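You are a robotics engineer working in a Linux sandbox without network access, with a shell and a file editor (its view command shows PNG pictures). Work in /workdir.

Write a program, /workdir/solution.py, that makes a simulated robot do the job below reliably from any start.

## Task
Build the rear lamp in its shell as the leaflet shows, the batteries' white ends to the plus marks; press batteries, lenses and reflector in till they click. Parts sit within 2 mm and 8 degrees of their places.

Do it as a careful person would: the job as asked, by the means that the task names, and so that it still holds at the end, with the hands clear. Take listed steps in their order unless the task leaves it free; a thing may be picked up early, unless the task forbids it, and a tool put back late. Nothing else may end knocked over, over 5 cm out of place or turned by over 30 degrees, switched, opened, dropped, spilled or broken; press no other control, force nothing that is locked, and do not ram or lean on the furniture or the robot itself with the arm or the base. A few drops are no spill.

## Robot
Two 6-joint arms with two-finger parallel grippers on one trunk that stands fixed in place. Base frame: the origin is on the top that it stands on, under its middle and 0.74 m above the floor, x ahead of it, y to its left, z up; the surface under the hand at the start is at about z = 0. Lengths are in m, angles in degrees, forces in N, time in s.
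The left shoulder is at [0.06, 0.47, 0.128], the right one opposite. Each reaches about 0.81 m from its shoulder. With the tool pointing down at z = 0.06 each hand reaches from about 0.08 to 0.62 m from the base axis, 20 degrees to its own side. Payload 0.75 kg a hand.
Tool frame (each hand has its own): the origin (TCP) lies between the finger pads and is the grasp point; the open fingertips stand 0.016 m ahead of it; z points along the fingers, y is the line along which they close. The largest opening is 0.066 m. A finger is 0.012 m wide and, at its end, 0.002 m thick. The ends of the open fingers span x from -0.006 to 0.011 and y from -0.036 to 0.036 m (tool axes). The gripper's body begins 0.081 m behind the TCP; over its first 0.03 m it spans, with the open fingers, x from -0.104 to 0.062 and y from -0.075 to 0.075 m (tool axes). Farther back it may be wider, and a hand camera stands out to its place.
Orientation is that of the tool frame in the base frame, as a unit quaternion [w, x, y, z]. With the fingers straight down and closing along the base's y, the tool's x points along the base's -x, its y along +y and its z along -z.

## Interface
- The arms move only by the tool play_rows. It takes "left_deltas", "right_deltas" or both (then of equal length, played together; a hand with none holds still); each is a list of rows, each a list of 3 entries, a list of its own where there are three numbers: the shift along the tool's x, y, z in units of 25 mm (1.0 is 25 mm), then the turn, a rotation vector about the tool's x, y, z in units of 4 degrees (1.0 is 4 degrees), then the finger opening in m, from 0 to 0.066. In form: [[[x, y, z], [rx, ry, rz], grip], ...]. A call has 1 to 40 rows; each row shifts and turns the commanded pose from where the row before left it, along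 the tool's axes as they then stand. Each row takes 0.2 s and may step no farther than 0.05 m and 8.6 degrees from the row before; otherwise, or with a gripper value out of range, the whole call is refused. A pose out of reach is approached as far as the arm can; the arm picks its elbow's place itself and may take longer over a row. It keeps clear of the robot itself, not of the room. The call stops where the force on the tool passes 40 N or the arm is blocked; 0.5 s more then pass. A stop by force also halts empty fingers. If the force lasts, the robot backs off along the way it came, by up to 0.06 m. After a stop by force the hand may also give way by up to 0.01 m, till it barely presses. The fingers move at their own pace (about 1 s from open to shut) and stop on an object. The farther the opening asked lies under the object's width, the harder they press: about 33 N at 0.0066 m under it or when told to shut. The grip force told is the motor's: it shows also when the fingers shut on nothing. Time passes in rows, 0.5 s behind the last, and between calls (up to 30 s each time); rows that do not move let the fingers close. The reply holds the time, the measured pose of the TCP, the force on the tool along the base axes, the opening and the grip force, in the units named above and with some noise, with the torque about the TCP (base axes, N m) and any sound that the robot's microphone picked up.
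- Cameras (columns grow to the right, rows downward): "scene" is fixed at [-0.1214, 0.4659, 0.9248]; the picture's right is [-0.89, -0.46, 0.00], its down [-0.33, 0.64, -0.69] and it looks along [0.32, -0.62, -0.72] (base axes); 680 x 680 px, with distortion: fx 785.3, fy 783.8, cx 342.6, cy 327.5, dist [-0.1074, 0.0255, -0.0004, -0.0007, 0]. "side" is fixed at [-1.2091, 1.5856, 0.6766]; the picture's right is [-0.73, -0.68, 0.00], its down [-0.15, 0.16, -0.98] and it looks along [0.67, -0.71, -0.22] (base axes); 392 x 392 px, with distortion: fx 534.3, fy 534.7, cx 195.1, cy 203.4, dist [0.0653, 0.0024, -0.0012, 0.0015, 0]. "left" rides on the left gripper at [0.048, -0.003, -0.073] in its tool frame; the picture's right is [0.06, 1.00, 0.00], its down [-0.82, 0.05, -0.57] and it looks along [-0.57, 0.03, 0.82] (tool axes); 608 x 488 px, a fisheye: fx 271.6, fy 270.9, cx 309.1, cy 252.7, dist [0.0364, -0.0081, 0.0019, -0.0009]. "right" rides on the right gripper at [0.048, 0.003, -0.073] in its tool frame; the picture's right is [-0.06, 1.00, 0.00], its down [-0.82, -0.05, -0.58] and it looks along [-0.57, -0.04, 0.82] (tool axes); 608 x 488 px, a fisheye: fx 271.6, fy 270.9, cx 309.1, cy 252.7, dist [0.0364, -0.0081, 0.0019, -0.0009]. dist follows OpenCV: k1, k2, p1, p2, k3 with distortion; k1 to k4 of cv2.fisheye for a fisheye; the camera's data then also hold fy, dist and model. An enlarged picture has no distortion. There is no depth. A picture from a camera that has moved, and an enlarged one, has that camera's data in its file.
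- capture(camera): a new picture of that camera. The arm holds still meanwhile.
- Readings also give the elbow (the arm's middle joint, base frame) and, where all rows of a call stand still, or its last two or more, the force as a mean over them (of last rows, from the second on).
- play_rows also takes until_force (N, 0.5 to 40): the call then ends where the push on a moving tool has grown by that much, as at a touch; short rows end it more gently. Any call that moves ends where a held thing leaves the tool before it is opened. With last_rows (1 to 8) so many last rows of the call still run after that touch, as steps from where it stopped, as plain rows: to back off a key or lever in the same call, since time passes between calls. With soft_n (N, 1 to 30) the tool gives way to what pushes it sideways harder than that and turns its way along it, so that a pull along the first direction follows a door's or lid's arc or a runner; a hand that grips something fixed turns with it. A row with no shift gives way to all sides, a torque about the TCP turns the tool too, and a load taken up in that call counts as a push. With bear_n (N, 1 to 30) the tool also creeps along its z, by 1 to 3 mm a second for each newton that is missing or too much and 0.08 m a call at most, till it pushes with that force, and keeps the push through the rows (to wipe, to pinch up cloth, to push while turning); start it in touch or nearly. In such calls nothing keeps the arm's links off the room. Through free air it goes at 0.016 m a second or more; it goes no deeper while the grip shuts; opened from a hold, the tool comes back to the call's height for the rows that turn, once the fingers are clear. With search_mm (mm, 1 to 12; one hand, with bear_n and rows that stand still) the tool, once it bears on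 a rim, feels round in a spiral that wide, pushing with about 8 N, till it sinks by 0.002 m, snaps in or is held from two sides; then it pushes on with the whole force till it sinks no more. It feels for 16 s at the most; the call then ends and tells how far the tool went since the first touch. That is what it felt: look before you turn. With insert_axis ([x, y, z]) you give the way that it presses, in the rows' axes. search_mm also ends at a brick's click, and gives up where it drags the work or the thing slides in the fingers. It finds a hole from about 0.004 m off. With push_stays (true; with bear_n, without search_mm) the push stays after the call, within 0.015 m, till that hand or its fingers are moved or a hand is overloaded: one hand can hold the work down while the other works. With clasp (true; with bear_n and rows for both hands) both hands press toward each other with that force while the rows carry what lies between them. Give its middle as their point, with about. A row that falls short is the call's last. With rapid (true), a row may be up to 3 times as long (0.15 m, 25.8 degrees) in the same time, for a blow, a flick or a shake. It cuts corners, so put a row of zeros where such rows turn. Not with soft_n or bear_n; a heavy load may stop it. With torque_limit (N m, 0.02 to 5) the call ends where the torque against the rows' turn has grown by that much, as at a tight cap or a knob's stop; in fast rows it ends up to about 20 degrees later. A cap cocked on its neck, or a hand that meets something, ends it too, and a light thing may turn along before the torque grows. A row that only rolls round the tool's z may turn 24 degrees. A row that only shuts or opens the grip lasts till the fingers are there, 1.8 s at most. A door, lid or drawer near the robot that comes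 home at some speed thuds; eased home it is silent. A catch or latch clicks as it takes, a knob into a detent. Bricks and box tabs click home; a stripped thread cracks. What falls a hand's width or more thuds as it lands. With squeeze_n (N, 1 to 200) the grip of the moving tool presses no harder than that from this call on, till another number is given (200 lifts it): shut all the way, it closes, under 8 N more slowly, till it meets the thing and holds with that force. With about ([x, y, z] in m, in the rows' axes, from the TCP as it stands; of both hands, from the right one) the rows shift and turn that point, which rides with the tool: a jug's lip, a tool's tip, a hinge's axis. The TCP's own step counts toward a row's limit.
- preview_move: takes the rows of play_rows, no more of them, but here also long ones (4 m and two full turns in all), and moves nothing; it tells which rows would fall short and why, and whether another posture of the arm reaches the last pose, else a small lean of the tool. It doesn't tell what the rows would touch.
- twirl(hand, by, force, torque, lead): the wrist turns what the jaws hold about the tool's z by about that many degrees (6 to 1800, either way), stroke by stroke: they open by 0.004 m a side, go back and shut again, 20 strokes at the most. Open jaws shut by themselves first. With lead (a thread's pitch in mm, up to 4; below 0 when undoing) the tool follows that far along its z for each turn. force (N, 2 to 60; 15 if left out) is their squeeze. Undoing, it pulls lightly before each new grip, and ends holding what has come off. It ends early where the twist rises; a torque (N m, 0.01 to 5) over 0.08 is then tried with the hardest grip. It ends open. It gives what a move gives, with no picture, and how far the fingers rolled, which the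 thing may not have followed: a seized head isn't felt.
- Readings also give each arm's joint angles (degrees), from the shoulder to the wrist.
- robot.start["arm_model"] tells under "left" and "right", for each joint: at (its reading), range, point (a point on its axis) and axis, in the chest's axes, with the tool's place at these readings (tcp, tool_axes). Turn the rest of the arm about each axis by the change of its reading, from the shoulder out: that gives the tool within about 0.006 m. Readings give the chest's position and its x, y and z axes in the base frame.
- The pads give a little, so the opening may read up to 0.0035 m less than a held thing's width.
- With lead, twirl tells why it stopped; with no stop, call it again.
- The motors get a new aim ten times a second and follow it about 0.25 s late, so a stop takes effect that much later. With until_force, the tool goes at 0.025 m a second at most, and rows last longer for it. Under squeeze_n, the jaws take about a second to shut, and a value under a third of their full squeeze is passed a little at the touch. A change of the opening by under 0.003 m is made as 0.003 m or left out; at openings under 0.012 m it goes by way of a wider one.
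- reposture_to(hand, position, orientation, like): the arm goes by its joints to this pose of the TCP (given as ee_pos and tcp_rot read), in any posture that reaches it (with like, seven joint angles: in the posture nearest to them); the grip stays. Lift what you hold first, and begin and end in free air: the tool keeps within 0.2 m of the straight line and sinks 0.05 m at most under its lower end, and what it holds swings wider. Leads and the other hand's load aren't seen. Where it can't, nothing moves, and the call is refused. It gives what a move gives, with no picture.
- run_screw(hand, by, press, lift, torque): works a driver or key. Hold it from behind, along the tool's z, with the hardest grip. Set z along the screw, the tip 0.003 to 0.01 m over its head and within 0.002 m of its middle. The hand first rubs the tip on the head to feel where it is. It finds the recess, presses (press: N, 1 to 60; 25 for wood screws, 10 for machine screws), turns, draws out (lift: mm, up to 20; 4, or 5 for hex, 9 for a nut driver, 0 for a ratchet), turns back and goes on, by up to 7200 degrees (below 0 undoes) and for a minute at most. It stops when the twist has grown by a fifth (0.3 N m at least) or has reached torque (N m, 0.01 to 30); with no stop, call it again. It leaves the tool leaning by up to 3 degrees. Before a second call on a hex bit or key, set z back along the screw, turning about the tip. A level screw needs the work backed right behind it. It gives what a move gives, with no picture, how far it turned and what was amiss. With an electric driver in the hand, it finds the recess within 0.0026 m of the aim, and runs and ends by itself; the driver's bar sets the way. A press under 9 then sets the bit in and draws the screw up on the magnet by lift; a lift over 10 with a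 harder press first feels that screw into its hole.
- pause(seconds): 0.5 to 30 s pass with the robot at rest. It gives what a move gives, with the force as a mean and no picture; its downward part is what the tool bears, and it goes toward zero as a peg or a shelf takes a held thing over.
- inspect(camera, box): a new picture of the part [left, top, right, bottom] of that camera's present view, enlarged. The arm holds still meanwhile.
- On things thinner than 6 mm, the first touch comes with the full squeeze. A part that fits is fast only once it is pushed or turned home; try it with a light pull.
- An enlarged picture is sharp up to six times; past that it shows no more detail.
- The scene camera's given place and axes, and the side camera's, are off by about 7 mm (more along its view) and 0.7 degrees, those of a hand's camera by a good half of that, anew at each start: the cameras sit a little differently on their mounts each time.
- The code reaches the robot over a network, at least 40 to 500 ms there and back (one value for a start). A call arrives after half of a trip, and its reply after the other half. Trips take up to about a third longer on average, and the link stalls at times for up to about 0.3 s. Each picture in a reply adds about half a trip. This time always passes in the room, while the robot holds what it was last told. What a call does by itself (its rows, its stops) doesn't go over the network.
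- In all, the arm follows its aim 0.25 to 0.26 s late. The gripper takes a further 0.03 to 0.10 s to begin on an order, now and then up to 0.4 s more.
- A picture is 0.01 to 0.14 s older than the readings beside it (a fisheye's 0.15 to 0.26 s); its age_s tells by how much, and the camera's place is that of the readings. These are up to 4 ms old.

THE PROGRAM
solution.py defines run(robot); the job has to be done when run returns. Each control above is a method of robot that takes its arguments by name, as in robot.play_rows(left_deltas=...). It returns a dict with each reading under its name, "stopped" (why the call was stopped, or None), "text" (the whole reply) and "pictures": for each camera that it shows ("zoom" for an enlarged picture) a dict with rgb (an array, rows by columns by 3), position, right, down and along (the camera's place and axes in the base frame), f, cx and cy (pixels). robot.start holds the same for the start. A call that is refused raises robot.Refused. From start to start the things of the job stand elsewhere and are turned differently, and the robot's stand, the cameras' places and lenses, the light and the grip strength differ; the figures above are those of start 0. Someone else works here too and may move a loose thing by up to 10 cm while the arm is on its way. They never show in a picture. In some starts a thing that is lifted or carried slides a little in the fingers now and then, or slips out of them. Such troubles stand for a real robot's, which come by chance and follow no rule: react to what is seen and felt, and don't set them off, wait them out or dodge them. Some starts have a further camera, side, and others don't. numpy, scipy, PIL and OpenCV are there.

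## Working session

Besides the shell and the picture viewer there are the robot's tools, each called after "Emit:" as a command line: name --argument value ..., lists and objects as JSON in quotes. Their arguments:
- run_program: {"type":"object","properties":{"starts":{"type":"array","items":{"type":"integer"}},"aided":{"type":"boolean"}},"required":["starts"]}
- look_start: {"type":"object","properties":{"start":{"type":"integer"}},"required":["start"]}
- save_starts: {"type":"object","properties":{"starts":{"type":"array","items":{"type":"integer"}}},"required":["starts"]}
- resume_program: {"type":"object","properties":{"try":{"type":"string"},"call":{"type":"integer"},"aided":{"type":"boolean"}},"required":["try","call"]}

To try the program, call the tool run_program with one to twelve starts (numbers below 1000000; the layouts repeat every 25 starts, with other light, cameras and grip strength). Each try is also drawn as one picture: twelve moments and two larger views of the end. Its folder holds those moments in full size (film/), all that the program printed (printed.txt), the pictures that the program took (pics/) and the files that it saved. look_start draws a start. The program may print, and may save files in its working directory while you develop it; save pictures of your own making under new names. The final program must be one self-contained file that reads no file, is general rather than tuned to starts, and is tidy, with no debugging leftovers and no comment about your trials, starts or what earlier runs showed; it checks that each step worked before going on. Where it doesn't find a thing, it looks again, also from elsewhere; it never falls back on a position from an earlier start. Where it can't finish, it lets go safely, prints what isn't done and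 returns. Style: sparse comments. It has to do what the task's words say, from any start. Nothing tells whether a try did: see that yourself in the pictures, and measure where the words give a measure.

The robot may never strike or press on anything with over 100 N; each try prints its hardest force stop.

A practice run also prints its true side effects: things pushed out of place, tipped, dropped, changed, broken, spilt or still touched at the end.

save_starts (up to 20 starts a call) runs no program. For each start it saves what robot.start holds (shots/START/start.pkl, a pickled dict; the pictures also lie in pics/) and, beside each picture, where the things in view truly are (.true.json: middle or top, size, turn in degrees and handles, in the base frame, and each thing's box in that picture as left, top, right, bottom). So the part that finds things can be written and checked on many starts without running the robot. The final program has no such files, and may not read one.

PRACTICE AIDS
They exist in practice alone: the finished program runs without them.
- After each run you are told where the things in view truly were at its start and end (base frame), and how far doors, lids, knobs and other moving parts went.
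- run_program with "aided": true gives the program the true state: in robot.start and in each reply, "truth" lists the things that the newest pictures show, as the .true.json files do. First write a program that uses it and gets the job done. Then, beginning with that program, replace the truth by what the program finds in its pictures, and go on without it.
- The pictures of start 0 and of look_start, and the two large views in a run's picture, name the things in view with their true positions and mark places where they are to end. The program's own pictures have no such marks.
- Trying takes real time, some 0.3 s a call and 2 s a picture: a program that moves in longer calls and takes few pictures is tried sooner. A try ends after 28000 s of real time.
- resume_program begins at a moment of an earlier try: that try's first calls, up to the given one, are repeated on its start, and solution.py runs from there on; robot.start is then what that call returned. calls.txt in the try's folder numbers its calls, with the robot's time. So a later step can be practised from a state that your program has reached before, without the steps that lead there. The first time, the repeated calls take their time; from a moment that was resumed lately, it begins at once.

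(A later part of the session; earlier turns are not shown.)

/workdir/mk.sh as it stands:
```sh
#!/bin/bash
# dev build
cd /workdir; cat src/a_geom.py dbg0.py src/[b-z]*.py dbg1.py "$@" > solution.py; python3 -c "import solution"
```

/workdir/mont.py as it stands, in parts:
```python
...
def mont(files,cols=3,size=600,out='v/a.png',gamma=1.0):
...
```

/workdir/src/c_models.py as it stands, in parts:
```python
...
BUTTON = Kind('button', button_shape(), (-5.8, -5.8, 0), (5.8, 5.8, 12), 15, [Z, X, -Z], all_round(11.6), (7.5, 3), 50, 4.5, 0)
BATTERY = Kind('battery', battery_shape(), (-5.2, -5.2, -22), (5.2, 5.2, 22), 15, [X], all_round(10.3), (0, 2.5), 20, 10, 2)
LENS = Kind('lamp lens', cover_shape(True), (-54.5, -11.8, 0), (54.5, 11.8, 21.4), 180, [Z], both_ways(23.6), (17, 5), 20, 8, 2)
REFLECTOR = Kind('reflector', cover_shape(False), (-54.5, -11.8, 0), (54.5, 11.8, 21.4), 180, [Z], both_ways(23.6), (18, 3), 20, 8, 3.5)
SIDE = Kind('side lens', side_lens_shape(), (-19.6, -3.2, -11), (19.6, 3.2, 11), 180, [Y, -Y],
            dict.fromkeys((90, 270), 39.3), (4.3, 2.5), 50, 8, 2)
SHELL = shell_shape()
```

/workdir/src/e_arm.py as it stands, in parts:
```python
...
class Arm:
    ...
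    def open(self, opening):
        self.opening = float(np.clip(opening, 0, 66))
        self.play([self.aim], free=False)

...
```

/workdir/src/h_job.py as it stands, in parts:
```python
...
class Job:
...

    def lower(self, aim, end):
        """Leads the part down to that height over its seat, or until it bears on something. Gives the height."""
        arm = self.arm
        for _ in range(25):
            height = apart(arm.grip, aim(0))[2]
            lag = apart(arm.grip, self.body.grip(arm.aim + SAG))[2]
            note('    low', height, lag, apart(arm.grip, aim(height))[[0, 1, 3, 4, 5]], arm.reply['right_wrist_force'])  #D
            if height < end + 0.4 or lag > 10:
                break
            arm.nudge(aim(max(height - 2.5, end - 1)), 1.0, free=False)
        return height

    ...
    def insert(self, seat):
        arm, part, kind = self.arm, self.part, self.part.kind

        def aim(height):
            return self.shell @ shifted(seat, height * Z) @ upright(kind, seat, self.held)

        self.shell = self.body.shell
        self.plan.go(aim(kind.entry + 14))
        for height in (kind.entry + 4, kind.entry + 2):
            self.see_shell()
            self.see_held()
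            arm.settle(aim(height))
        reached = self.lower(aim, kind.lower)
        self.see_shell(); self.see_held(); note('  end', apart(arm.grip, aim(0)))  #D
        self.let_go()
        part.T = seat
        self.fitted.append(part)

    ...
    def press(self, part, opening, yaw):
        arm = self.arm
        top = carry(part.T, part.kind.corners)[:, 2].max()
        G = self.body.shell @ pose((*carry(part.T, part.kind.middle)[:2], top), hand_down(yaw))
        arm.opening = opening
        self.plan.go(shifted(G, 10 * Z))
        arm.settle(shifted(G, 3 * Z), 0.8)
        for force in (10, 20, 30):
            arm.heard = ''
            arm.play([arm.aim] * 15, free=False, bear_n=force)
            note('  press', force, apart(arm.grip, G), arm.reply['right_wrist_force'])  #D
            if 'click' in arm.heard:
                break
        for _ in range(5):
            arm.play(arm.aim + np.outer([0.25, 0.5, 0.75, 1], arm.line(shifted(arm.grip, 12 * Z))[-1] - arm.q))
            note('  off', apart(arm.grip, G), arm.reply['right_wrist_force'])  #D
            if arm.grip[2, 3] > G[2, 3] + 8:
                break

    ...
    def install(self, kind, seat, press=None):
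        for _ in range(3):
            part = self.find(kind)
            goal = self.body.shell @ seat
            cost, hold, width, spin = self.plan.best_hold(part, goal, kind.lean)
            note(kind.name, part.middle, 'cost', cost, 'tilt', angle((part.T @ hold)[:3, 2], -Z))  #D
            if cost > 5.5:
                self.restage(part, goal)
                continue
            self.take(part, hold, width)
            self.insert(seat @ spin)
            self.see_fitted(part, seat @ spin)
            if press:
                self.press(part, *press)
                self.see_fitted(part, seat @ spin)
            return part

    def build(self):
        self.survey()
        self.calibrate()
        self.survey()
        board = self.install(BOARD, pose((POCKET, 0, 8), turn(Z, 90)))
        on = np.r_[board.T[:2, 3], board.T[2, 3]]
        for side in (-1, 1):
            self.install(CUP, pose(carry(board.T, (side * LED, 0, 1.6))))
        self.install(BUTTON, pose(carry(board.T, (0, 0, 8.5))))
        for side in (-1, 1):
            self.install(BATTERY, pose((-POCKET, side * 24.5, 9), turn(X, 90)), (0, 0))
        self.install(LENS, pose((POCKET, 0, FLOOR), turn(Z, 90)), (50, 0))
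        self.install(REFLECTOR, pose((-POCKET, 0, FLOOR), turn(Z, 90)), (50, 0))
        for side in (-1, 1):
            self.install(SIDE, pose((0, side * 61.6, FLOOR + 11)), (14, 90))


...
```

Emit:
run_program --starts '[2]' --aided true

```text
start 2: the program ran to its end; ended at 269 s after 212 calls; force stops 1, the hardest at 41 N; side effects: none; picture: runs/013_start2/film.png
truly, at the start (base frame, m): circuit board middle [0.082, -0.211, 0.006], turned 137.0 degrees; mirror cup middle [0.443, -0.344, 0.009], turned -110.0 degrees; mirror cup middle [0.283, -0.39, 0.009], turned 85.0 degrees; lamp button middle [0.26, -0.136, 0.01], turned -77.0 degrees; battery middle [0.218, -0.355, 0.014], turned -90.0 degrees; side lens middle [0.254, -0.024, 0.007], turned -104.0 degrees; battery middle [0.373, -0.366, 0.009], turned -92.0 degrees; side lens middle [0.418, -0.226, 0.007], turned 38.0 degrees; lamp lens middle [0.128, -0.045, 0.011], turned 144.0 degrees; reflector middle [0.413, -0.091, 0.015], turned 117.0 degrees; new jockey wheel middle [0.238, 0.355, 0.015], turned -90.0 degrees; cage plate middle [0.44, 0.222, 0.014], turned -90.0 degrees; new jockey wheel middle [0.238, 0.27, 0.015], turned -90.0 degrees; leaflet middle [0.629, 0.25, 0.133], turned -90.0 degrees; thumb nut middle [0.277, 0.188, 0.013], turned -90.0 degrees; lamp shell middle [0.33, -0.21, 0.012], turned -90.0 degrees
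truly, at the end (base frame, m): circuit board middle [0.344, -0.21, 0.018], turned -90.0 degrees; mirror cup middle [0.344, -0.231, 0.019], turned 39.0 degrees; mirror cup middle [0.344, -0.188, 0.019], turned 165.0 degrees; lamp button middle [0.344, -0.209, 0.027], turned 119.0 degrees; battery middle [0.317, -0.234, 0.015], turned -90.0 degrees; side lens middle [0.254, -0.024, 0.007], turned -104.0 degrees; battery middle [0.373, -0.366, 0.009], turned -92.0 degrees; side lens middle [0.418, -0.226, 0.007], turned 38.0 degrees; lamp lens middle [0.128, -0.045, 0.011], turned 144.0 degrees; reflector middle [0.413, -0.091, 0.015], turned 117.0 degrees; lamp shell middle [0.33, -0.21, 0.012], turned -90.0 degrees; new jockey wheel middle [0.238, 0.355, 0.015], turned -90.0 degrees; leaflet middle [0.603, -0.259, 0.133], turned -97.0 degrees; cage plate middle [0.44, 0.222, 0.014], turned -90.0 degrees; scrap tray middle [0.295, 0.082, 0.011], turned -90.0 degrees; new jockey wheel middle [0.238, 0.27, 0.015], turned -90.0 degrees
TROUBLE the arm stopped: stopped in row 5 (right hand): the force on the tool passed its limit at 41 N (the readings are from after the stop); the commanded pose is now the measured one
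```

```bash
cd /workdir; sed -n '30,400p' runs/013_start2/log.txt | cut -c1-200
```

```text
 19   shell 0.73 [ 0.14 -0.55  0.41  0.01 -0.34 -0.08]
 19   fitted 0.73 [-0.33  0.39 -0.59 -0.1  -0.96  0.05] [13.42  0.39  7.41]
 20 find mirror cup [np.float64(0.71)] [-0.96 -2.24 -0.96 -0.26  0.17  0.01]
 20 mirror cup [ 442.21 -352.97    7.96] cost 0.02 tilt 0.37
 21   over 0.53 [-0.19  0.48 -0.72 -0.76  0.2   0.  ]
 21   at [-0.49  0.48  0.21 -0.09 -0.11 -0.  ]
 21   width 14.30 32.90 [-0.42  0.6   1.5  -0.15  0.09 -0.  ]
 22   held 0.81 [-0.03 -0.01 -0.57  0.43  0.14  0.  ]
 23   shell 0.79 [-1.05 -0.69 -2.    0.23 -0.43  0.08]
 24   held 0.74 [ 0.01 -0.01 -0.05  0.08 -0.05  0.  ]
 25   shell 0.78 [-0.85 -0.52 -0.14  0.17 -0.37  0.09]
 26   held 0.76 [ 0.05 -0.01 -0.07  0.22  0.05  0.  ]
 26     low 9.24 3.40 [ 0.41  0.1   0.15 -0.07  0.21] [2.1, 1.2, 2.7]
 26     low 7.83 4.53 [-0.55  0.43 -0.17 -0.28  0.11] [0.1, -0.6, 3.9]
 26     low 5.69 4.39 [ 0.32  0.71 -0.1  -0.35  0.04] [-0.1, 0.9, 3.2]
 26     low 2.89 4.18 [ 0.09 -0.56 -0.12  0.21 -0.32] [-1.2, -0.4, 2.7]
 26     low 1.68 5.10 [-0.07  0.47 -0.07  0.18 -0.17] [1.6, 0.5, 2.3]
 26     low -0.42 5.27 [-0.04  0.78  0.15 -0.17  0.02] [1.9, 1.4, 10.8]
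 27   shell 0.79 [-0.65 -0.11 -0.45  0.13 -0.23  0.12]
 28   held 0.76 [-0.13  0.01  0.22 -0.29 -0.18 -0.  ]
 28   end [-0.17  0.28 -0.31  0.27 -0.64 -0.01]
 29   shell 0.71 [-0.12 -1.12 -0.01  0.12 -0.33  0.27]
 30   fitted 0.84 [-0.98  0.56  0.26 -0.1   0.15 -0.  ] [ 12.43 -21.05   9.31]
 31 find mirror cup [np.float64(0.74)] [-2.55 -1.36 -0.72 -0.25 -0.15  0.  ]
 31 mirror cup [ 280.32 -397.17    8.57] cost 0.00 tilt 0.07
 32   over 0.85 [ 0.27  0.72 -1.1   0.09  0.31 -0.  ]
 32   at [ 0.38  0.09 -0.42  0.18  0.02  0.17]
 32   width 14.30 33.10 [ 0.29 -0.08 -0.12  0.09  0.12  0.22]
 33   held 0.77 [ 0.62  0.04 -1.04  0.02  0.19  0.  ]
 34   shell 0.71 [-0.16 -0.51 -1.47  0.68 -0.37  0.09]
 35   held 0.79 [-0.02 -0.03  0.12 -0.04 -0.09 -0.  ]
 36   shell 0.73 [-0.5  -0.71 -0.38  0.71 -0.28  0.  ]
 37   held 0.75 [ 0.04 -0.01 -0.07  0.15  0.06 -0.  ]
 37     low 10.34 -0.82 [ 0.22  0.17 -0.05  0.07  0.  ] [-3.9, -2.1, -2.5]
 37     low 9.24 5.11 [ 1.22  0.57 -0.06 -0.05  0.03] [-1.9, -2.6, 1.3]
 37     low 9.05 6.74 [ 1.21  0.54 -0.09 -0.03  0.04] [0.0, -0.6, 2.4]
 37     low 6.17 5.75 [ 0.27 -0.35 -0.08 -0.04  0.11] [0.5, 0.7, 3.4]
 37     low 3.62 6.69 [-0.26  0.43  0.25 -0.02 -0.05] [0.1, 0.9, 3.2]
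 37     low 0.37 5.54 [-0.14 -0.85 -0.06 -0.09 -0.03] [-2.3, 0.1, 1.9]
 38   shell 0.73 [-0.46 -0.62 -0.31  0.7  -0.27  0.14]
 39   held 0.76 [ 0.01  0.01 -0.03 -0.08 -0.02  0.  ]
 39   end [-0.14 -0.97  0.34 -0.01 -0.17 -0.17]
 40   shell 0.69 [ 0.08 -0.89  0.25  0.03 -0.2   0.09]
 41   fitted 0.83 [-0.61 -0.77  0.12  0.05  0.19  0.  ] [12.77 21.62  9.1 ]
 42 find button [np.float64(0.7), np.float64(0.7)] [   0.88    0.41   -0.31   -0.52    0.88 -180.  ]
 42 button [ 262.24 -141.31   10.89] cost 0.01 tilt 0.40
 43   over 0.77 [-0.21  0.14 -1.34 -0.01  0.06  0.  ]
 43   at [-0.48 -0.31  1.03  0.01 -0.02  0.15]
 43   width 10.50 33.40 [-0.79 -0.36  0.74 -0.02 -0.01  0.09]
 44   held 0.68 [ 0.04  0.02 -1.33 -0.11 -0.01  0.  ]
 45   shell 0.73 [-0.92 -1.02 -1.31  0.37 -0.47  0.02]
 46   held 0.72 [ 0.21  0.06 -0.43 -0.07  0.1  -0.  ]
 47   shell 0.74 [-0.49 -0.57 -0.09  0.5  -0.45  0.03]
 48   held 0.74 [ 0.1   0.01 -0.23  0.04 -0.03  0.  ]
 48     low 7.89 3.40 [ 0.08 -0.65 -0.23  0.12 -0.15] [-3.6, -3.4, -1.0]
 48     low 7.01 5.51 [ 0.86  0.17 -0.14  0.04 -0.15] [-1.6, -1.4, 1.6]
 48     low 5.68 6.29 [ 1.38  0.66  0.05 -0.21 -0.12] [1.7, 0.4, 2.5]
 48     low 4.28 7.00 [ 1.38  1.1   0.15 -0.28 -0.11] [0.3, 0.9, 4.1]
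 48     low 4.04 8.85 [ 1.32  1.22  0.42 -0.12  0.31] [1.6, 1.5, 10.1]
 48     low 3.87 10.76 [ 1.27  1.36  0.33 -0.49  0.21] [0.2, -0.3, 11.5]
 49   shell 0.76 [-0.55 -0.61 -0.45  0.41 -0.34  0.14]
 50   held 0.69 [ 0.08  0.04 -0.22 -0.03 -0.07  0.  ]
 50   end [ 1.24  1.38  4.47  0.39 -0.67  0.09]
 51   shell 0.70 [-0.19 -0.85  0.31  0.26 -0.3   0.19]
 52   fitted 0.73 [-0.77 -0.57  0.61 -0.09  0.39  0.  ] [12.51 -0.17 16.52]
 53 find battery [np.float64(0.71), np.float64(0.64)] [-1.4  -0.95 -1.97 -3.03  0.02 -0.98]
 53 battery [ 216.7  -361.42   12.63] cost 0.06 tilt 2.84
 54   over 0.70 [ 0.36  1.15 -0.24  2.   -0.    0.82]
 54   at [-0.57  0.95 -0.53 -0.14 -0.02 -0.29]
 54   width 9.10 33.10 [-0.25  1.08 -0.13 -0.08 -0.13 -0.3 ]
 55   held 0.62 [-0.2  -0.05 -0.74 -0.01 -0.33 -0.12]
 56   shell 0.79 [-0.83 -0.1  -1.35  0.4   0.21  0.14]
 57   held 0.77 [ 0.7   0.09 -1.37  0.02  1.9   0.28]
 58   shell 0.79 [-0.73 -0.14  0.17  0.34  0.27  0.13]
 59   held 0.69 [-0.42 -0.05  0.37 -0.02  0.97  0.17]
 59     low 11.84 -4.00 [ 0.55 -0.19 -0.06  0.08 -0.07] [-1.7, -2.6, -3.1]
 59     low 9.23 3.11 [ 0.51 -0.04 -0.07 -0.13 -0.1 ] [-0.3, -0.6, 1.6]
 59     low 7.25 3.74 [-0.43  0.38 -0.24  0.1   0.11] [0.9, -0.2, 3.0]
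 59     low 5.36 4.60 [ 0.16  0.93 -0.13 -0.04  0.07] [0.6, 0.6, 6.8]
 59     low 4.55 6.51 [ 0.2   0.6  -0.03 -0.18 -0.18] [-1.0, 0.0, 9.1]
 59    REPLY ['heard: snap'] None
 59     low 1.99 6.05 [0.41 0.72 0.31 0.31 0.08] [-2.3, -0.3, 9.4]
 60   shell 0.79 [-0.49 -0.02 -0.19  0.51  0.02  0.07]
 61   held 0.65 [ 0.42  0.02 -0.3   0.01 -1.03 -0.06]
 61   end [ 0.25  0.94  2.8  -0.88  0.56  0.21]
 62   shell 0.75 [ 0.26  0.53  0.03 -0.37  0.25  0.14]
 63   fitted 0.77 [ 0.12 -0.16  2.11 -1.81 -0.   -0.39] [-13.63 -24.66  11.11]
 63   press 10 [ 2.    2.44 -1.64  1.06 -0.91 -0.35] [-2.2, -2.8, 12.9]
 63   press 20 [ 4.13  2.99 -2.01  1.47 -1.32 -0.39] [-2.0, -3.6, 22.6]
 63    REPLY ['stops so far: 1, the hardest at 41 N', 'stopped in row 5 (right hand): the force on the tool passed its limit at 41 N (the readings are from after the stop); the commanded pose is now t
 63 TROUBLE the arm stopped: stopped in row 5 (right hand): the force on the tool passed its limit at 41 N (the readings are from after the stop); the commanded pose is now the measured one
 63    REPLY ['stops so far: 1, the hardest at 41 N'] None
 63 circuit board [0.344, -0.21, 0.018] -90.00 0 [0.012, 0.025]
 63 mirror cup [0.344, -0.231, 0.019] 39.00 0 [0.014, 0.024]
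 63 mirror cup [0.344, -0.188, 0.019] 165.00 0 [0.014, 0.024]
 63 lamp button [0.344, -0.209, 0.027] 119.00 0 [0.021, 0.033]
 63 battery [0.317, -0.234, 0.015] -90.00 23 [0.009, 0.022]
 63 side lens [0.254, -0.024, 0.007] -104.00 90 [0.004, 0.01]
 63 battery [0.373, -0.366, 0.009] -92.00 0 [0.004, 0.014]
 63 side lens [0.418, -0.226, 0.007] 38.00 90 [0.004, 0.01]
 63 lamp lens [0.128, -0.045, 0.011] 144.00 0 [0.0, 0.022]
 63 reflector [0.413, -0.091, 0.015] 117.00 0 [0.004, 0.026]
```

```bash
cd /workdir; cat mont.py; ls runs/013_start2/pics | tail -8; python3 -c "
from mont import *
import glob
fs=['runs/013_start2/o%03d.jpg'%i for i in (57,59,61,63)]+sorted(glob.glob('runs/013_start2/pics/*zoom*.png'))[-1:]
mont(fs,3,600)"
```

```text
import cv2,numpy as np,sys,glob
def mont(files,cols=3,size=600,out='v/a.png',gamma=1.0):
    ims=[]
    for f in files:
        im=cv2.imread(f) if isinstance(f,str) else f
        s=size/max(im.shape[:2]); im=cv2.resize(im,None,fx=s,fy=s,interpolation=cv2.INTER_AREA if s<1 else cv2.INTER_CUBIC)
        if gamma!=1: im=(255*(im/255.)**gamma).astype(np.uint8)
        c=np.zeros((size,size,3),np.uint8); c[:im.shape[0],:im.shape[1]]=im[:size,:size]
        if isinstance(f,str): cv2.putText(c,f.split('/')[-1][:-4],(3,14),0,0.5,(255,0,255),1)
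        ims.append(c)
    while len(ims)%cols: ims.append(np.zeros_like(ims[0]))
    cv2.imwrite(out,np.vstack([np.hstack(ims[i:i+cols]) for i in range(0,len(ims),cols)]))
if __name__=='__main__':
    mont(sys.argv[4:],int(sys.argv[2]),int(sys.argv[3]),sys.argv[1])
227_zoom.json
227_zoom.png
233_zoom.json
233_zoom.png
234_zoom.json
234_zoom.png
243_zoom.json
243_zoom.png
```

View /workdir/v/a.png

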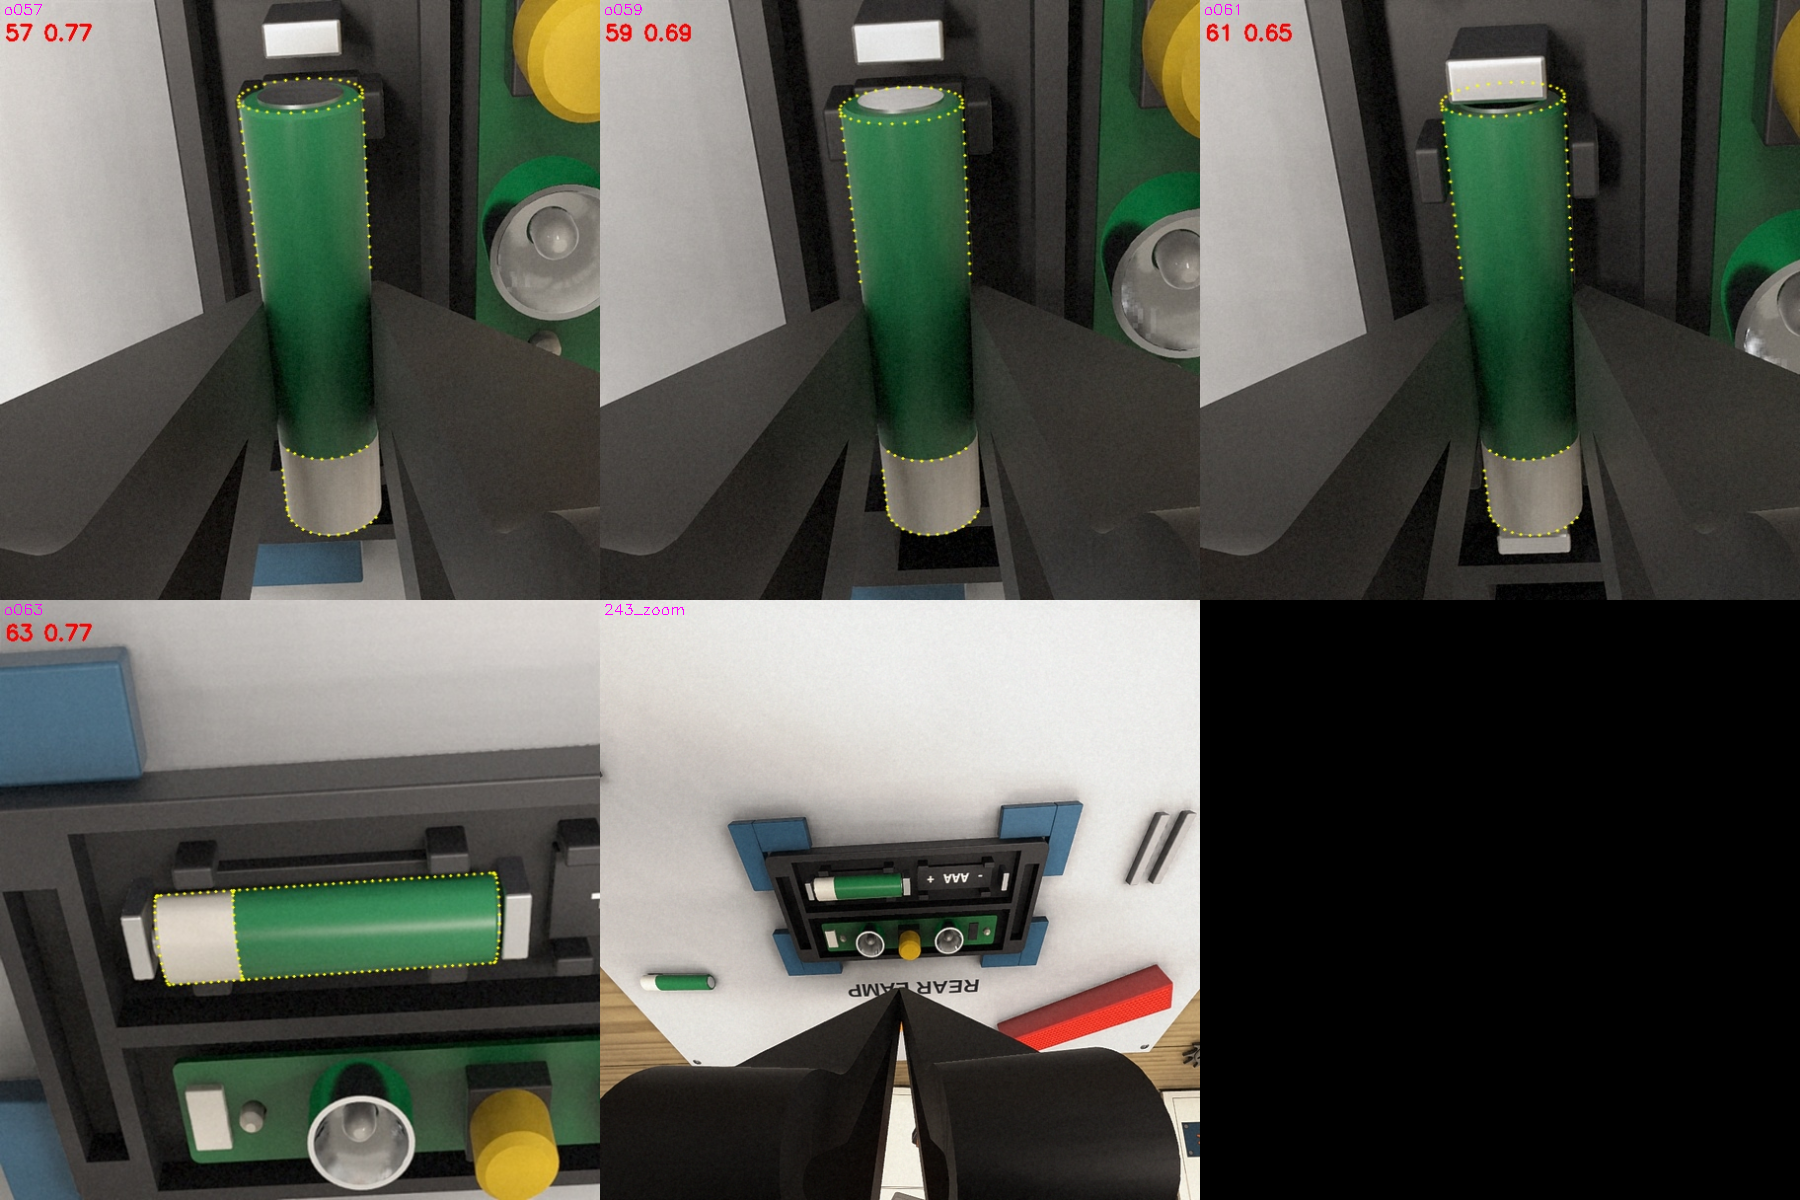

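```bash
cd /workdir; python3 - <<'E'
p='src/h_job.py'; s=open(p).read()
s=s.replace("""    def lower(self, aim, end):
        \"\"\"Leads the part down to that height over its seat, or until it bears on something. Gives the height.\"\"\"
        arm = self.arm
""","""    def lower(self, aim, end, push=10):
        \"\"\"Leads the part down to that height over its seat, or until it bears on something. Gives the height.\"\"\"
        arm = self.arm
        arm.heard = ''
""")
s=s.replace("if height < end + 0.4 or lag > 10:","if height < end + 0.4 or lag > push or 'snap' in arm.heard or arm.reply['right_wrist_force'][2] > 30:")
s=s.replace("reached = self.lower(aim, kind.lower)","reached = self.lower(aim, kind.lower, 30 if kind.lower < 0 else 10)\n        self.snapped = 'snap' in arm.heard")
s=s.replace("            if press:","            if press and not self.snapped:")
s=s.replace("if 'click' in arm.heard:","if 'snap' in arm.heard:")
s=s.replace("side * 24.5, 9)","side * 24.5, 11.1)")
s=s.replace("for force in (10, 20, 30):","for force in (10, 16, 22):")
open(p,'w').write(s)
p='src/c_models.py'; s=open(p).read()
s=s.replace("(0, 2.5), 20, 10, 2)","(0, 2.5), 20, 8, -2)").replace("(17, 5), 20, 8, 2)","(17, 5), 20, 8, -2)").replace("(18, 3), 20, 8, 3.5)","(18, 3), 20, 8, -2)").replace("(4.3, 2.5), 50, 8, 2)","(4.3, 2.5), 50, 8, -2)")
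open(p,'w').write(s)
E
./mk.sh aid.py
```

```text
(no output)
```

Emit:
run_program --starts '[2,0]' --aided true

```text
start 2: the program ran to its end; ended at 381 s after 324 calls; force stops 1, the hardest at 51 N; side effects: none; picture: runs/014_start2/film.png
truly, at the start (base frame, m): circuit board middle [0.082, -0.211, 0.006], turned 137.0 degrees; mirror cup middle [0.443, -0.344, 0.009], turned -110.0 degrees; mirror cup middle [0.283, -0.39, 0.009], turned 85.0 degrees; lamp button middle [0.26, -0.136, 0.01], turned -77.0 degrees; battery middle [0.218, -0.355, 0.014], turned -90.0 degrees; side lens middle [0.254, -0.024, 0.007], turned -104.0 degrees; battery middle [0.373, -0.366, 0.009], turned -92.0 degrees; side lens middle [0.418, -0.226, 0.007], turned 38.0 degrees; lamp lens middle [0.128, -0.045, 0.011], turned 144.0 degrees; reflector middle [0.413, -0.091, 0.015], turned 117.0 degrees; new jockey wheel middle [0.238, 0.355, 0.015], turned -90.0 degrees; cage plate middle [0.44, 0.222, 0.014], turned -90.0 degrees; new jockey wheel middle [0.238, 0.27, 0.015], turned -90.0 degrees; leaflet middle [0.629, 0.25, 0.133], turned -90.0 degrees; thumb nut middle [0.277, 0.188, 0.013], turned -90.0 degrees; lamp shell middle [0.33, -0.21, 0.012], turned -90.0 degrees
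truly, at the end (base frame, m): circuit board middle [0.343, -0.21, 0.018], turned -90.0 degrees; mirror cup middle [0.344, -0.232, 0.019], turned -13.0 degrees; mirror cup middle [0.343, -0.188, 0.019], turned 31.0 degrees; lamp button middle [0.344, -0.21, 0.027], turned -44.0 degrees; battery middle [0.316, -0.235, 0.016], turned -90.0 degrees; side lens middle [0.254, -0.024, 0.007], turned -104.0 degrees; battery middle [0.316, -0.186, 0.016], turned -90.0 degrees; side lens middle [0.418, -0.226, 0.007], turned 38.0 degrees; lamp lens middle [0.344, -0.21, 0.018], turned -90.0 degrees; reflector middle [0.316, -0.21, 0.019], turned -90.0 degrees; lamp shell middle [0.33, -0.21, 0.012], turned -90.0 degrees; new jockey wheel middle [0.238, 0.355, 0.015], turned -90.0 degrees; leaflet middle [0.603, -0.259, 0.133], turned -97.0 degrees; scrap tray middle [0.295, 0.082, 0.011], turned -90.0 degrees; cage plate middle [0.44, 0.222, 0.014], turned -90.0 degrees; new jockey wheel middle [0.238, 0.27, 0.015], turned -90.0 degrees
TROUBLE the arm stopped: stopped in row 1 (right hand): the force on the tool passed its limit at 51 N (the readings are from after the stop); the commanded pose is now the measured one

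start 0: the program ran to its end; ended at 57 s after 32 calls; force stops 0; side effects: lamp board is still touched; picture: runs/014_start0/film.png
truly, at the start (base frame, m): circuit board middle [0.253, -0.012, 0.013], turned -26.0 degrees; mirror cup middle [0.438, -0.322, 0.009], turned 26.0 degrees; mirror cup middle [0.179, -0.326, 0.005], turned 88.0 degrees; lamp button middle [0.076, -0.182, 0.006], turned -29.0 degrees; battery middle [0.219, -0.313, 0.009], turned -84.0 degrees; side lens middle [0.474, -0.04, 0.006], turned 0.0 degrees; battery middle [0.353, -0.329, 0.009], turned -89.0 degrees; side lens middle [0.297, -0.357, 0.007], turned -84.0 degrees; lamp lens middle [0.385, -0.08, 0.015], turned -17.0 degrees; reflector middle [0.146, -0.24, 0.011], turned -67.0 degrees; new jockey wheel middle [0.238, 0.355, 0.015], turned -90.0 degrees; lamp shell middle [0.33, -0.21, 0.012], turned -90.0 degrees; cage plate middle [0.44, 0.222, 0.014], turned -90.0 degrees; new jockey wheel middle [0.238, 0.27, 0.015], turned -90.0 degrees; leaflet middle [0.629, 0.25, 0.133], turned -90.0 degrees; folded orange t-shirt middle [0.122, -0.713, 0.052], turned -180.0 degrees
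truly, at the end (base frame, m): circuit board middle [0.318, -0.21, 0.122], turned -180.0 degrees; mirror cup middle [0.438, -0.322, 0.009], turned 26.0 degrees; mirror cup middle [0.179, -0.326, 0.005], turned 88.0 degrees; lamp button middle [0.076, -0.182, 0.006], turned -29.0 degrees; battery middle [0.219, -0.313, 0.009], turned -84.0 degrees; side lens middle [0.474, -0.04, 0.006], turned 0.0 degrees; battery middle [0.353, -0.329, 0.009], turned -89.0 degrees; side lens middle [0.297, -0.357, 0.007], turned -84.0 degrees; lamp lens middle [0.385, -0.08, 0.015], turned -17.0 degrees; reflector middle [0.146, -0.24, 0.011], turned -67.0 degrees; lamp shell middle [0.33, -0.21, 0.012], turned -90.0 degrees; new jockey wheel middle [0.238, 0.355, 0.015], turned -90.0 degrees; leaflet middle [0.619, -0.235, 0.133], turned -94.0 degrees; scrap tray middle [0.295, 0.082, 0.011], turned -90.0 degrees; worn jockey wheel middle [0.47, 0.053, 0.003], turned -90.0 degrees; cage plate middle [0.44, 0.222, 0.014], turned -90.0 degrees
TROUBLE the fingers missed the circuit board
```

```bash
cd /workdir; awk '/find battery/{c++} c>=1' runs/014_start2/log.txt | grep -v -e ' shell ' -e ' held ' -e ' at ' -e 'over' | cut -c1-150; echo; tail -18 runs/014_start0/log.txt | head -8| cut -c1-200
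```

```text
 53 find battery [np.float64(0.66), np.float64(0.59)] [-1.46 -1.41 -2.66 -3.67  0.03 -1.2 ]
 53 battery [ 216.66 -362.14   11.79] cost 0.04 tilt 3.52
 54   width 9.10 32.60 [-0.18 -0.49 -0.52 -0.25  0.46 -0.15]
 59     low 9.81 -2.12 [-0.9   1.19 -0.07  0.07 -0.31] [0.9, 1.2, -2.2]
 59     low 8.87 5.36 [0.57 1.49 0.31 0.03 0.35] [-1.3, -1.0, 4.8]
 59     low 7.72 6.31 [ 0.78  1.46  0.06 -0.13  0.02] [-1.0, -0.7, 6.0]
 59     low 6.91 7.59 [ 0.81  1.31  0.14 -0.28 -0.07] [1.5, 1.0, 7.3]
 59     low 5.72 8.47 [ 0.53  0.96  0.28 -0.22  0.06] [-0.3, 1.6, 6.5]
 59     low 3.50 8.33 [-0.24 -0.3   0.19 -0.08 -0.05] [1.8, 3.1, 5.2]
 59     low 1.92 5.47 [0.6  0.37 0.05 0.03 0.1 ] [-6.1, -4.4, 7.6]
 59     low 1.89 8.08 [ 0.84  0.62  0.11 -0.04  0.1 ] [-4.3, -3.1, 11.7]
 59     low 1.20 9.48 [ 0.83  1.    0.18 -0.07 -0.14] [-2.7, -4.0, 16.1]
 59    REPLY ['heard: snap'] None
 59     low -1.03 9.34 [ 1.01  1.18 -0.14 -0.42 -0.03] [-1.9, -2.5, 12.8]
 61   end [-0.17 -0.63 -1.3   1.47 -0.13  0.07]
 63   fitted 0.78 [-0.14  0.17  1.15  1.23  0.   -1.16] [-13.89 -24.33  12.25]
 64 find battery [np.float64(0.61), np.float64(0.51)] [-0.47 -3.15 -1.83 -0.96  0.04 -0.8 ]
 64 battery [ 372.57 -375.76    7.27] cost 0.03 tilt 0.83
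 65   width 9.10 33.10 [ 0.65 -1.74  0.6  -0.05 -0.16  0.28]
 70     low 10.10 -3.24 [ 1.63  0.73  0.05 -0.22  0.2 ] [4.7, 5.2, -1.6]
 70     low 7.69 4.27 [-0.28 -0.41  0.1   0.19 -0.43] [-1.9, -1.3, 1.9]
 70     low 6.08 4.77 [-0.4  -0.26  0.1   0.12 -0.23] [0.4, 0.0, 3.6]
 70     low 4.51 5.46 [-0.37  0.06  0.1   0.05 -0.1 ] [1.1, -1.0, 4.7]
 70     low 3.40 6.63 [ 0.05  0.49  0.19 -0.02  0.03] [-0.2, -0.6, 7.5]
 70     low 2.73 8.07 [ 0.12  0.38 -0.02 -0.25 -0.05] [-1.1, -0.7, 8.7]
 70    REPLY ['heard: snap'] None
 70     low 0.14 7.61 [ 0.27  0.48 -0.12 -0.21 -0.  ] [-1.2, -2.3, 10.0]
 72   end [ 0.29  0.76  1.2  -1.04 -0.62  0.03]
 74   fitted 0.79 [-0.25 -0.22  0.06 -2.66 -0.   -0.51] [-14.    24.28  11.16]
 75 find lamp lens [np.float64(0.75)] [-0.4   3.29  0.64 -0.34  1.07 -0.05]
 75 lamp lens [129.71 -46.85  13.06] cost 0.22 tilt 5.91
 76   width 22.70 32.60 [ 0.24  1.01  1.33  0.34 -0.17 -0.12]
 81     low 10.36 2.74 [ 0.02  0.56  0.05  0.03 -0.01] [-4.4, -4.6, 0.0]
 81     low 8.35 4.16 [ 1.34  0.15  0.02  0.06 -0.13] [-2.6, -3.1, 1.5]
 81     low 7.44 6.30 [ 1.45  0.08  0.03  0.08 -0.04] [0.0, -0.8, 4.2]
 81     low 6.53 7.75 [ 2.15  0.34  0.19 -0.12  0.11] [1.4, 0.7, 8.1]
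 81     low 6.05 9.37 [ 2.1   0.5   0.23 -0.33  0.05] [3.5, 2.4, 11.8]
 81     low 6.05 11.51 [ 1.99  0.74  0.23 -0.6   0.  ] [3.8, 1.4, 12.1]
 81     low 6.05 13.32 [ 1.65  0.54  0.29 -0.51  0.1 ] [3.5, 1.9, 12.9]
 81     low 2.22 11.43 [-0.49 -0.11 -0.25  0.07 -0.03] [7.1, 4.3, 6.7]
 81     low 0.41 11.89 [-0.51 -0.14  0.08  0.24  0.03] [6.3, 4.6, 7.3]
 81     low -0.62 12.81 [-0.33 -0.11 -0.07 -0.02  0.  ] [4.5, 3.8, 14.2]
 81     low -0.93 14.50 [-0.22 -0.17 -0.01 -0.1   0.03] [2.5, 3.9, 16.9]
 81     low -1.15 16.00 [-0.24 -0.16  0.04 -0.12  0.02] [-1.5, -0.8, 16.7]
 81    REPLY ['heard: snap'] None
 81     low -1.72 11.64 [ 1.03  1.42 -0.1   0.06 -0.09] [-10.3, -8.9, 18.6]
 83   end [ 0.02  0.65  0.24  0.14 -1.84 -0.02]
 84   fitted 0.86 [-0.5  -0.02  0.89  0.42  1.2   0.14] [13.25 -0.02  3.19]
 85 find reflector [np.float64(0.71)] [ 1.44 -0.19 -0.42  0.8   0.19  0.4 ]
 85 reflector [416.12 -98.2   15.32] cost 0.04 tilt 1.00
 86   width 23.00 33.20 [ 0.13  0.75  0.73  0.18 -0.07  0.06]
 91     low 9.47 -3.04 [ 0.03 -0.51 -0.09  0.2   0.12] [6.1, 6.1, -1.5]
 91     low 8.05 5.09 [-0.24  1.13  0.12 -0.35 -0.49] [2.2, 1.1, 2.1]
 91     low 5.62 4.77 [-0.62  0.26 -0.16 -0.1   0.01] [-1.8, -0.8, 1.8]
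 91     low 4.05 5.35 [-0.02 -0.02  0.07  0.11  0.22] [-1.3, -0.3, 2.4]
 91     low 3.23 6.65 [ 0.14  0.12  0.11  0.1  -0.18] [-2.1, -1.2, 7.7]
 91     low 2.44 7.97 [-0.26  0.66 -0.21 -0.24 -0.21] [-3.0, -3.0, 11.6]
 91     low 1.56 9.19 [-0.2   0.9   0.21 -0.29  0.08] [-1.5, -0.6, 16.4]
 91     low 1.45 11.26 [-0.23  0.91  0.24 -0.26  0.05] [-4.1, -1.9, 16.3]
 91     low 1.13 13.08 [-0.36  0.92  0.26 -0.16  0.05] [-8.4, -5.1, 17.9]
 91     low 1.04 15.05 [-0.35  0.89  0.21 -0.17  0.09] [-8.7, -6.5, 21.2]
 91     low 1.04 17.06 [-0.16  0.79  0.21 -0.19  0.07] [-10.3, -6.7, 25.8]
 91     low 0.86 18.84 [-0.16  0.88  0.15 -0.12 -0.01] [-13.3, -11.0, 29.1]
 91     low 0.76 20.84 [-0.16  0.86  0.13 -0.1   0.08] [-13.8, -8.8, 33.3]
 93   end [-0.08  0.32  1.37  0.26  0.53  0.09]
 93 circuit board [0.343, -0.21, 0.018] -90.00 0 [0.012, 0.025]
 93 mirror cup [0.344, -0.232, 0.019] -13.00 0 [0.014, 0.024]
 93 mirror cup [0.343, -0.188, 0.019] 31.00 0 [0.014, 0.024]
 93 lamp button [0.344, -0.21, 0.027] -44.00 0 [0.021, 0.033]
 93 battery [0.316, -0.235, 0.016] -90.00 3 [0.01, 0.023]
 93 side lens [0.254, -0.024, 0.007] -104.00 90 [0.004, 0.01]
 93 battery [0.316, -0.186, 0.016] -90.00 1 [0.01, 0.022]
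 93 side lens [0.418, -0.226, 0.007] 38.00 90 [0.004, 0.01]
 93 lamp lens [0.344, -0.21, 0.018] -90.00 0 [0.007, 0.029]
 93 reflector [0.316, -0.21, 0.019] -90.00 0 [0.008, 0.03]

  8   shell 0.70 [ 0.32 -0.39 -0.08 -0.07 -0.06  0.35]
  9 fingers 0.91 [ 4.14  2.66 -1.45  0.22  0.2  -0.7 ]
 10 find circuit board [np.float64(0.55), np.float64(0.71)] [  0.21   0.55  -2.7   -2.83  16.27 178.81]
 10 circuit board [258.94 -12.1   10.87] cost 1.31 tilt 8.63
 11   over 0.72 [-0.07 -0.94 -2.51  0.22  0.01 -0.02]
 11   at [-0.72 -0.68  0.19 -0.13  0.06 -0.17]
 11   width 16.00 33.00 [-0.89 -0.65  0.18 -0.12  0.15  0.39]
 11 TROUBLE the fingers missed the circuit board
```

```bash
cd /workdir; python3 -c "
from mont import *
import glob
fs=['runs/014_start0/o%03d.jpg'%i for i in (10,11)]+sorted(glob.glob('runs/014_start0/pics/*zoom*.png'))[-1:]+['runs/014_start2/o%03d.jpg'%i for i in (83,93)]+sorted(glob.glob('runs/014_start2/pics/*zoom*.png'))[-1:]
mont(fs,3,560)"
```

```text
(no output)
```

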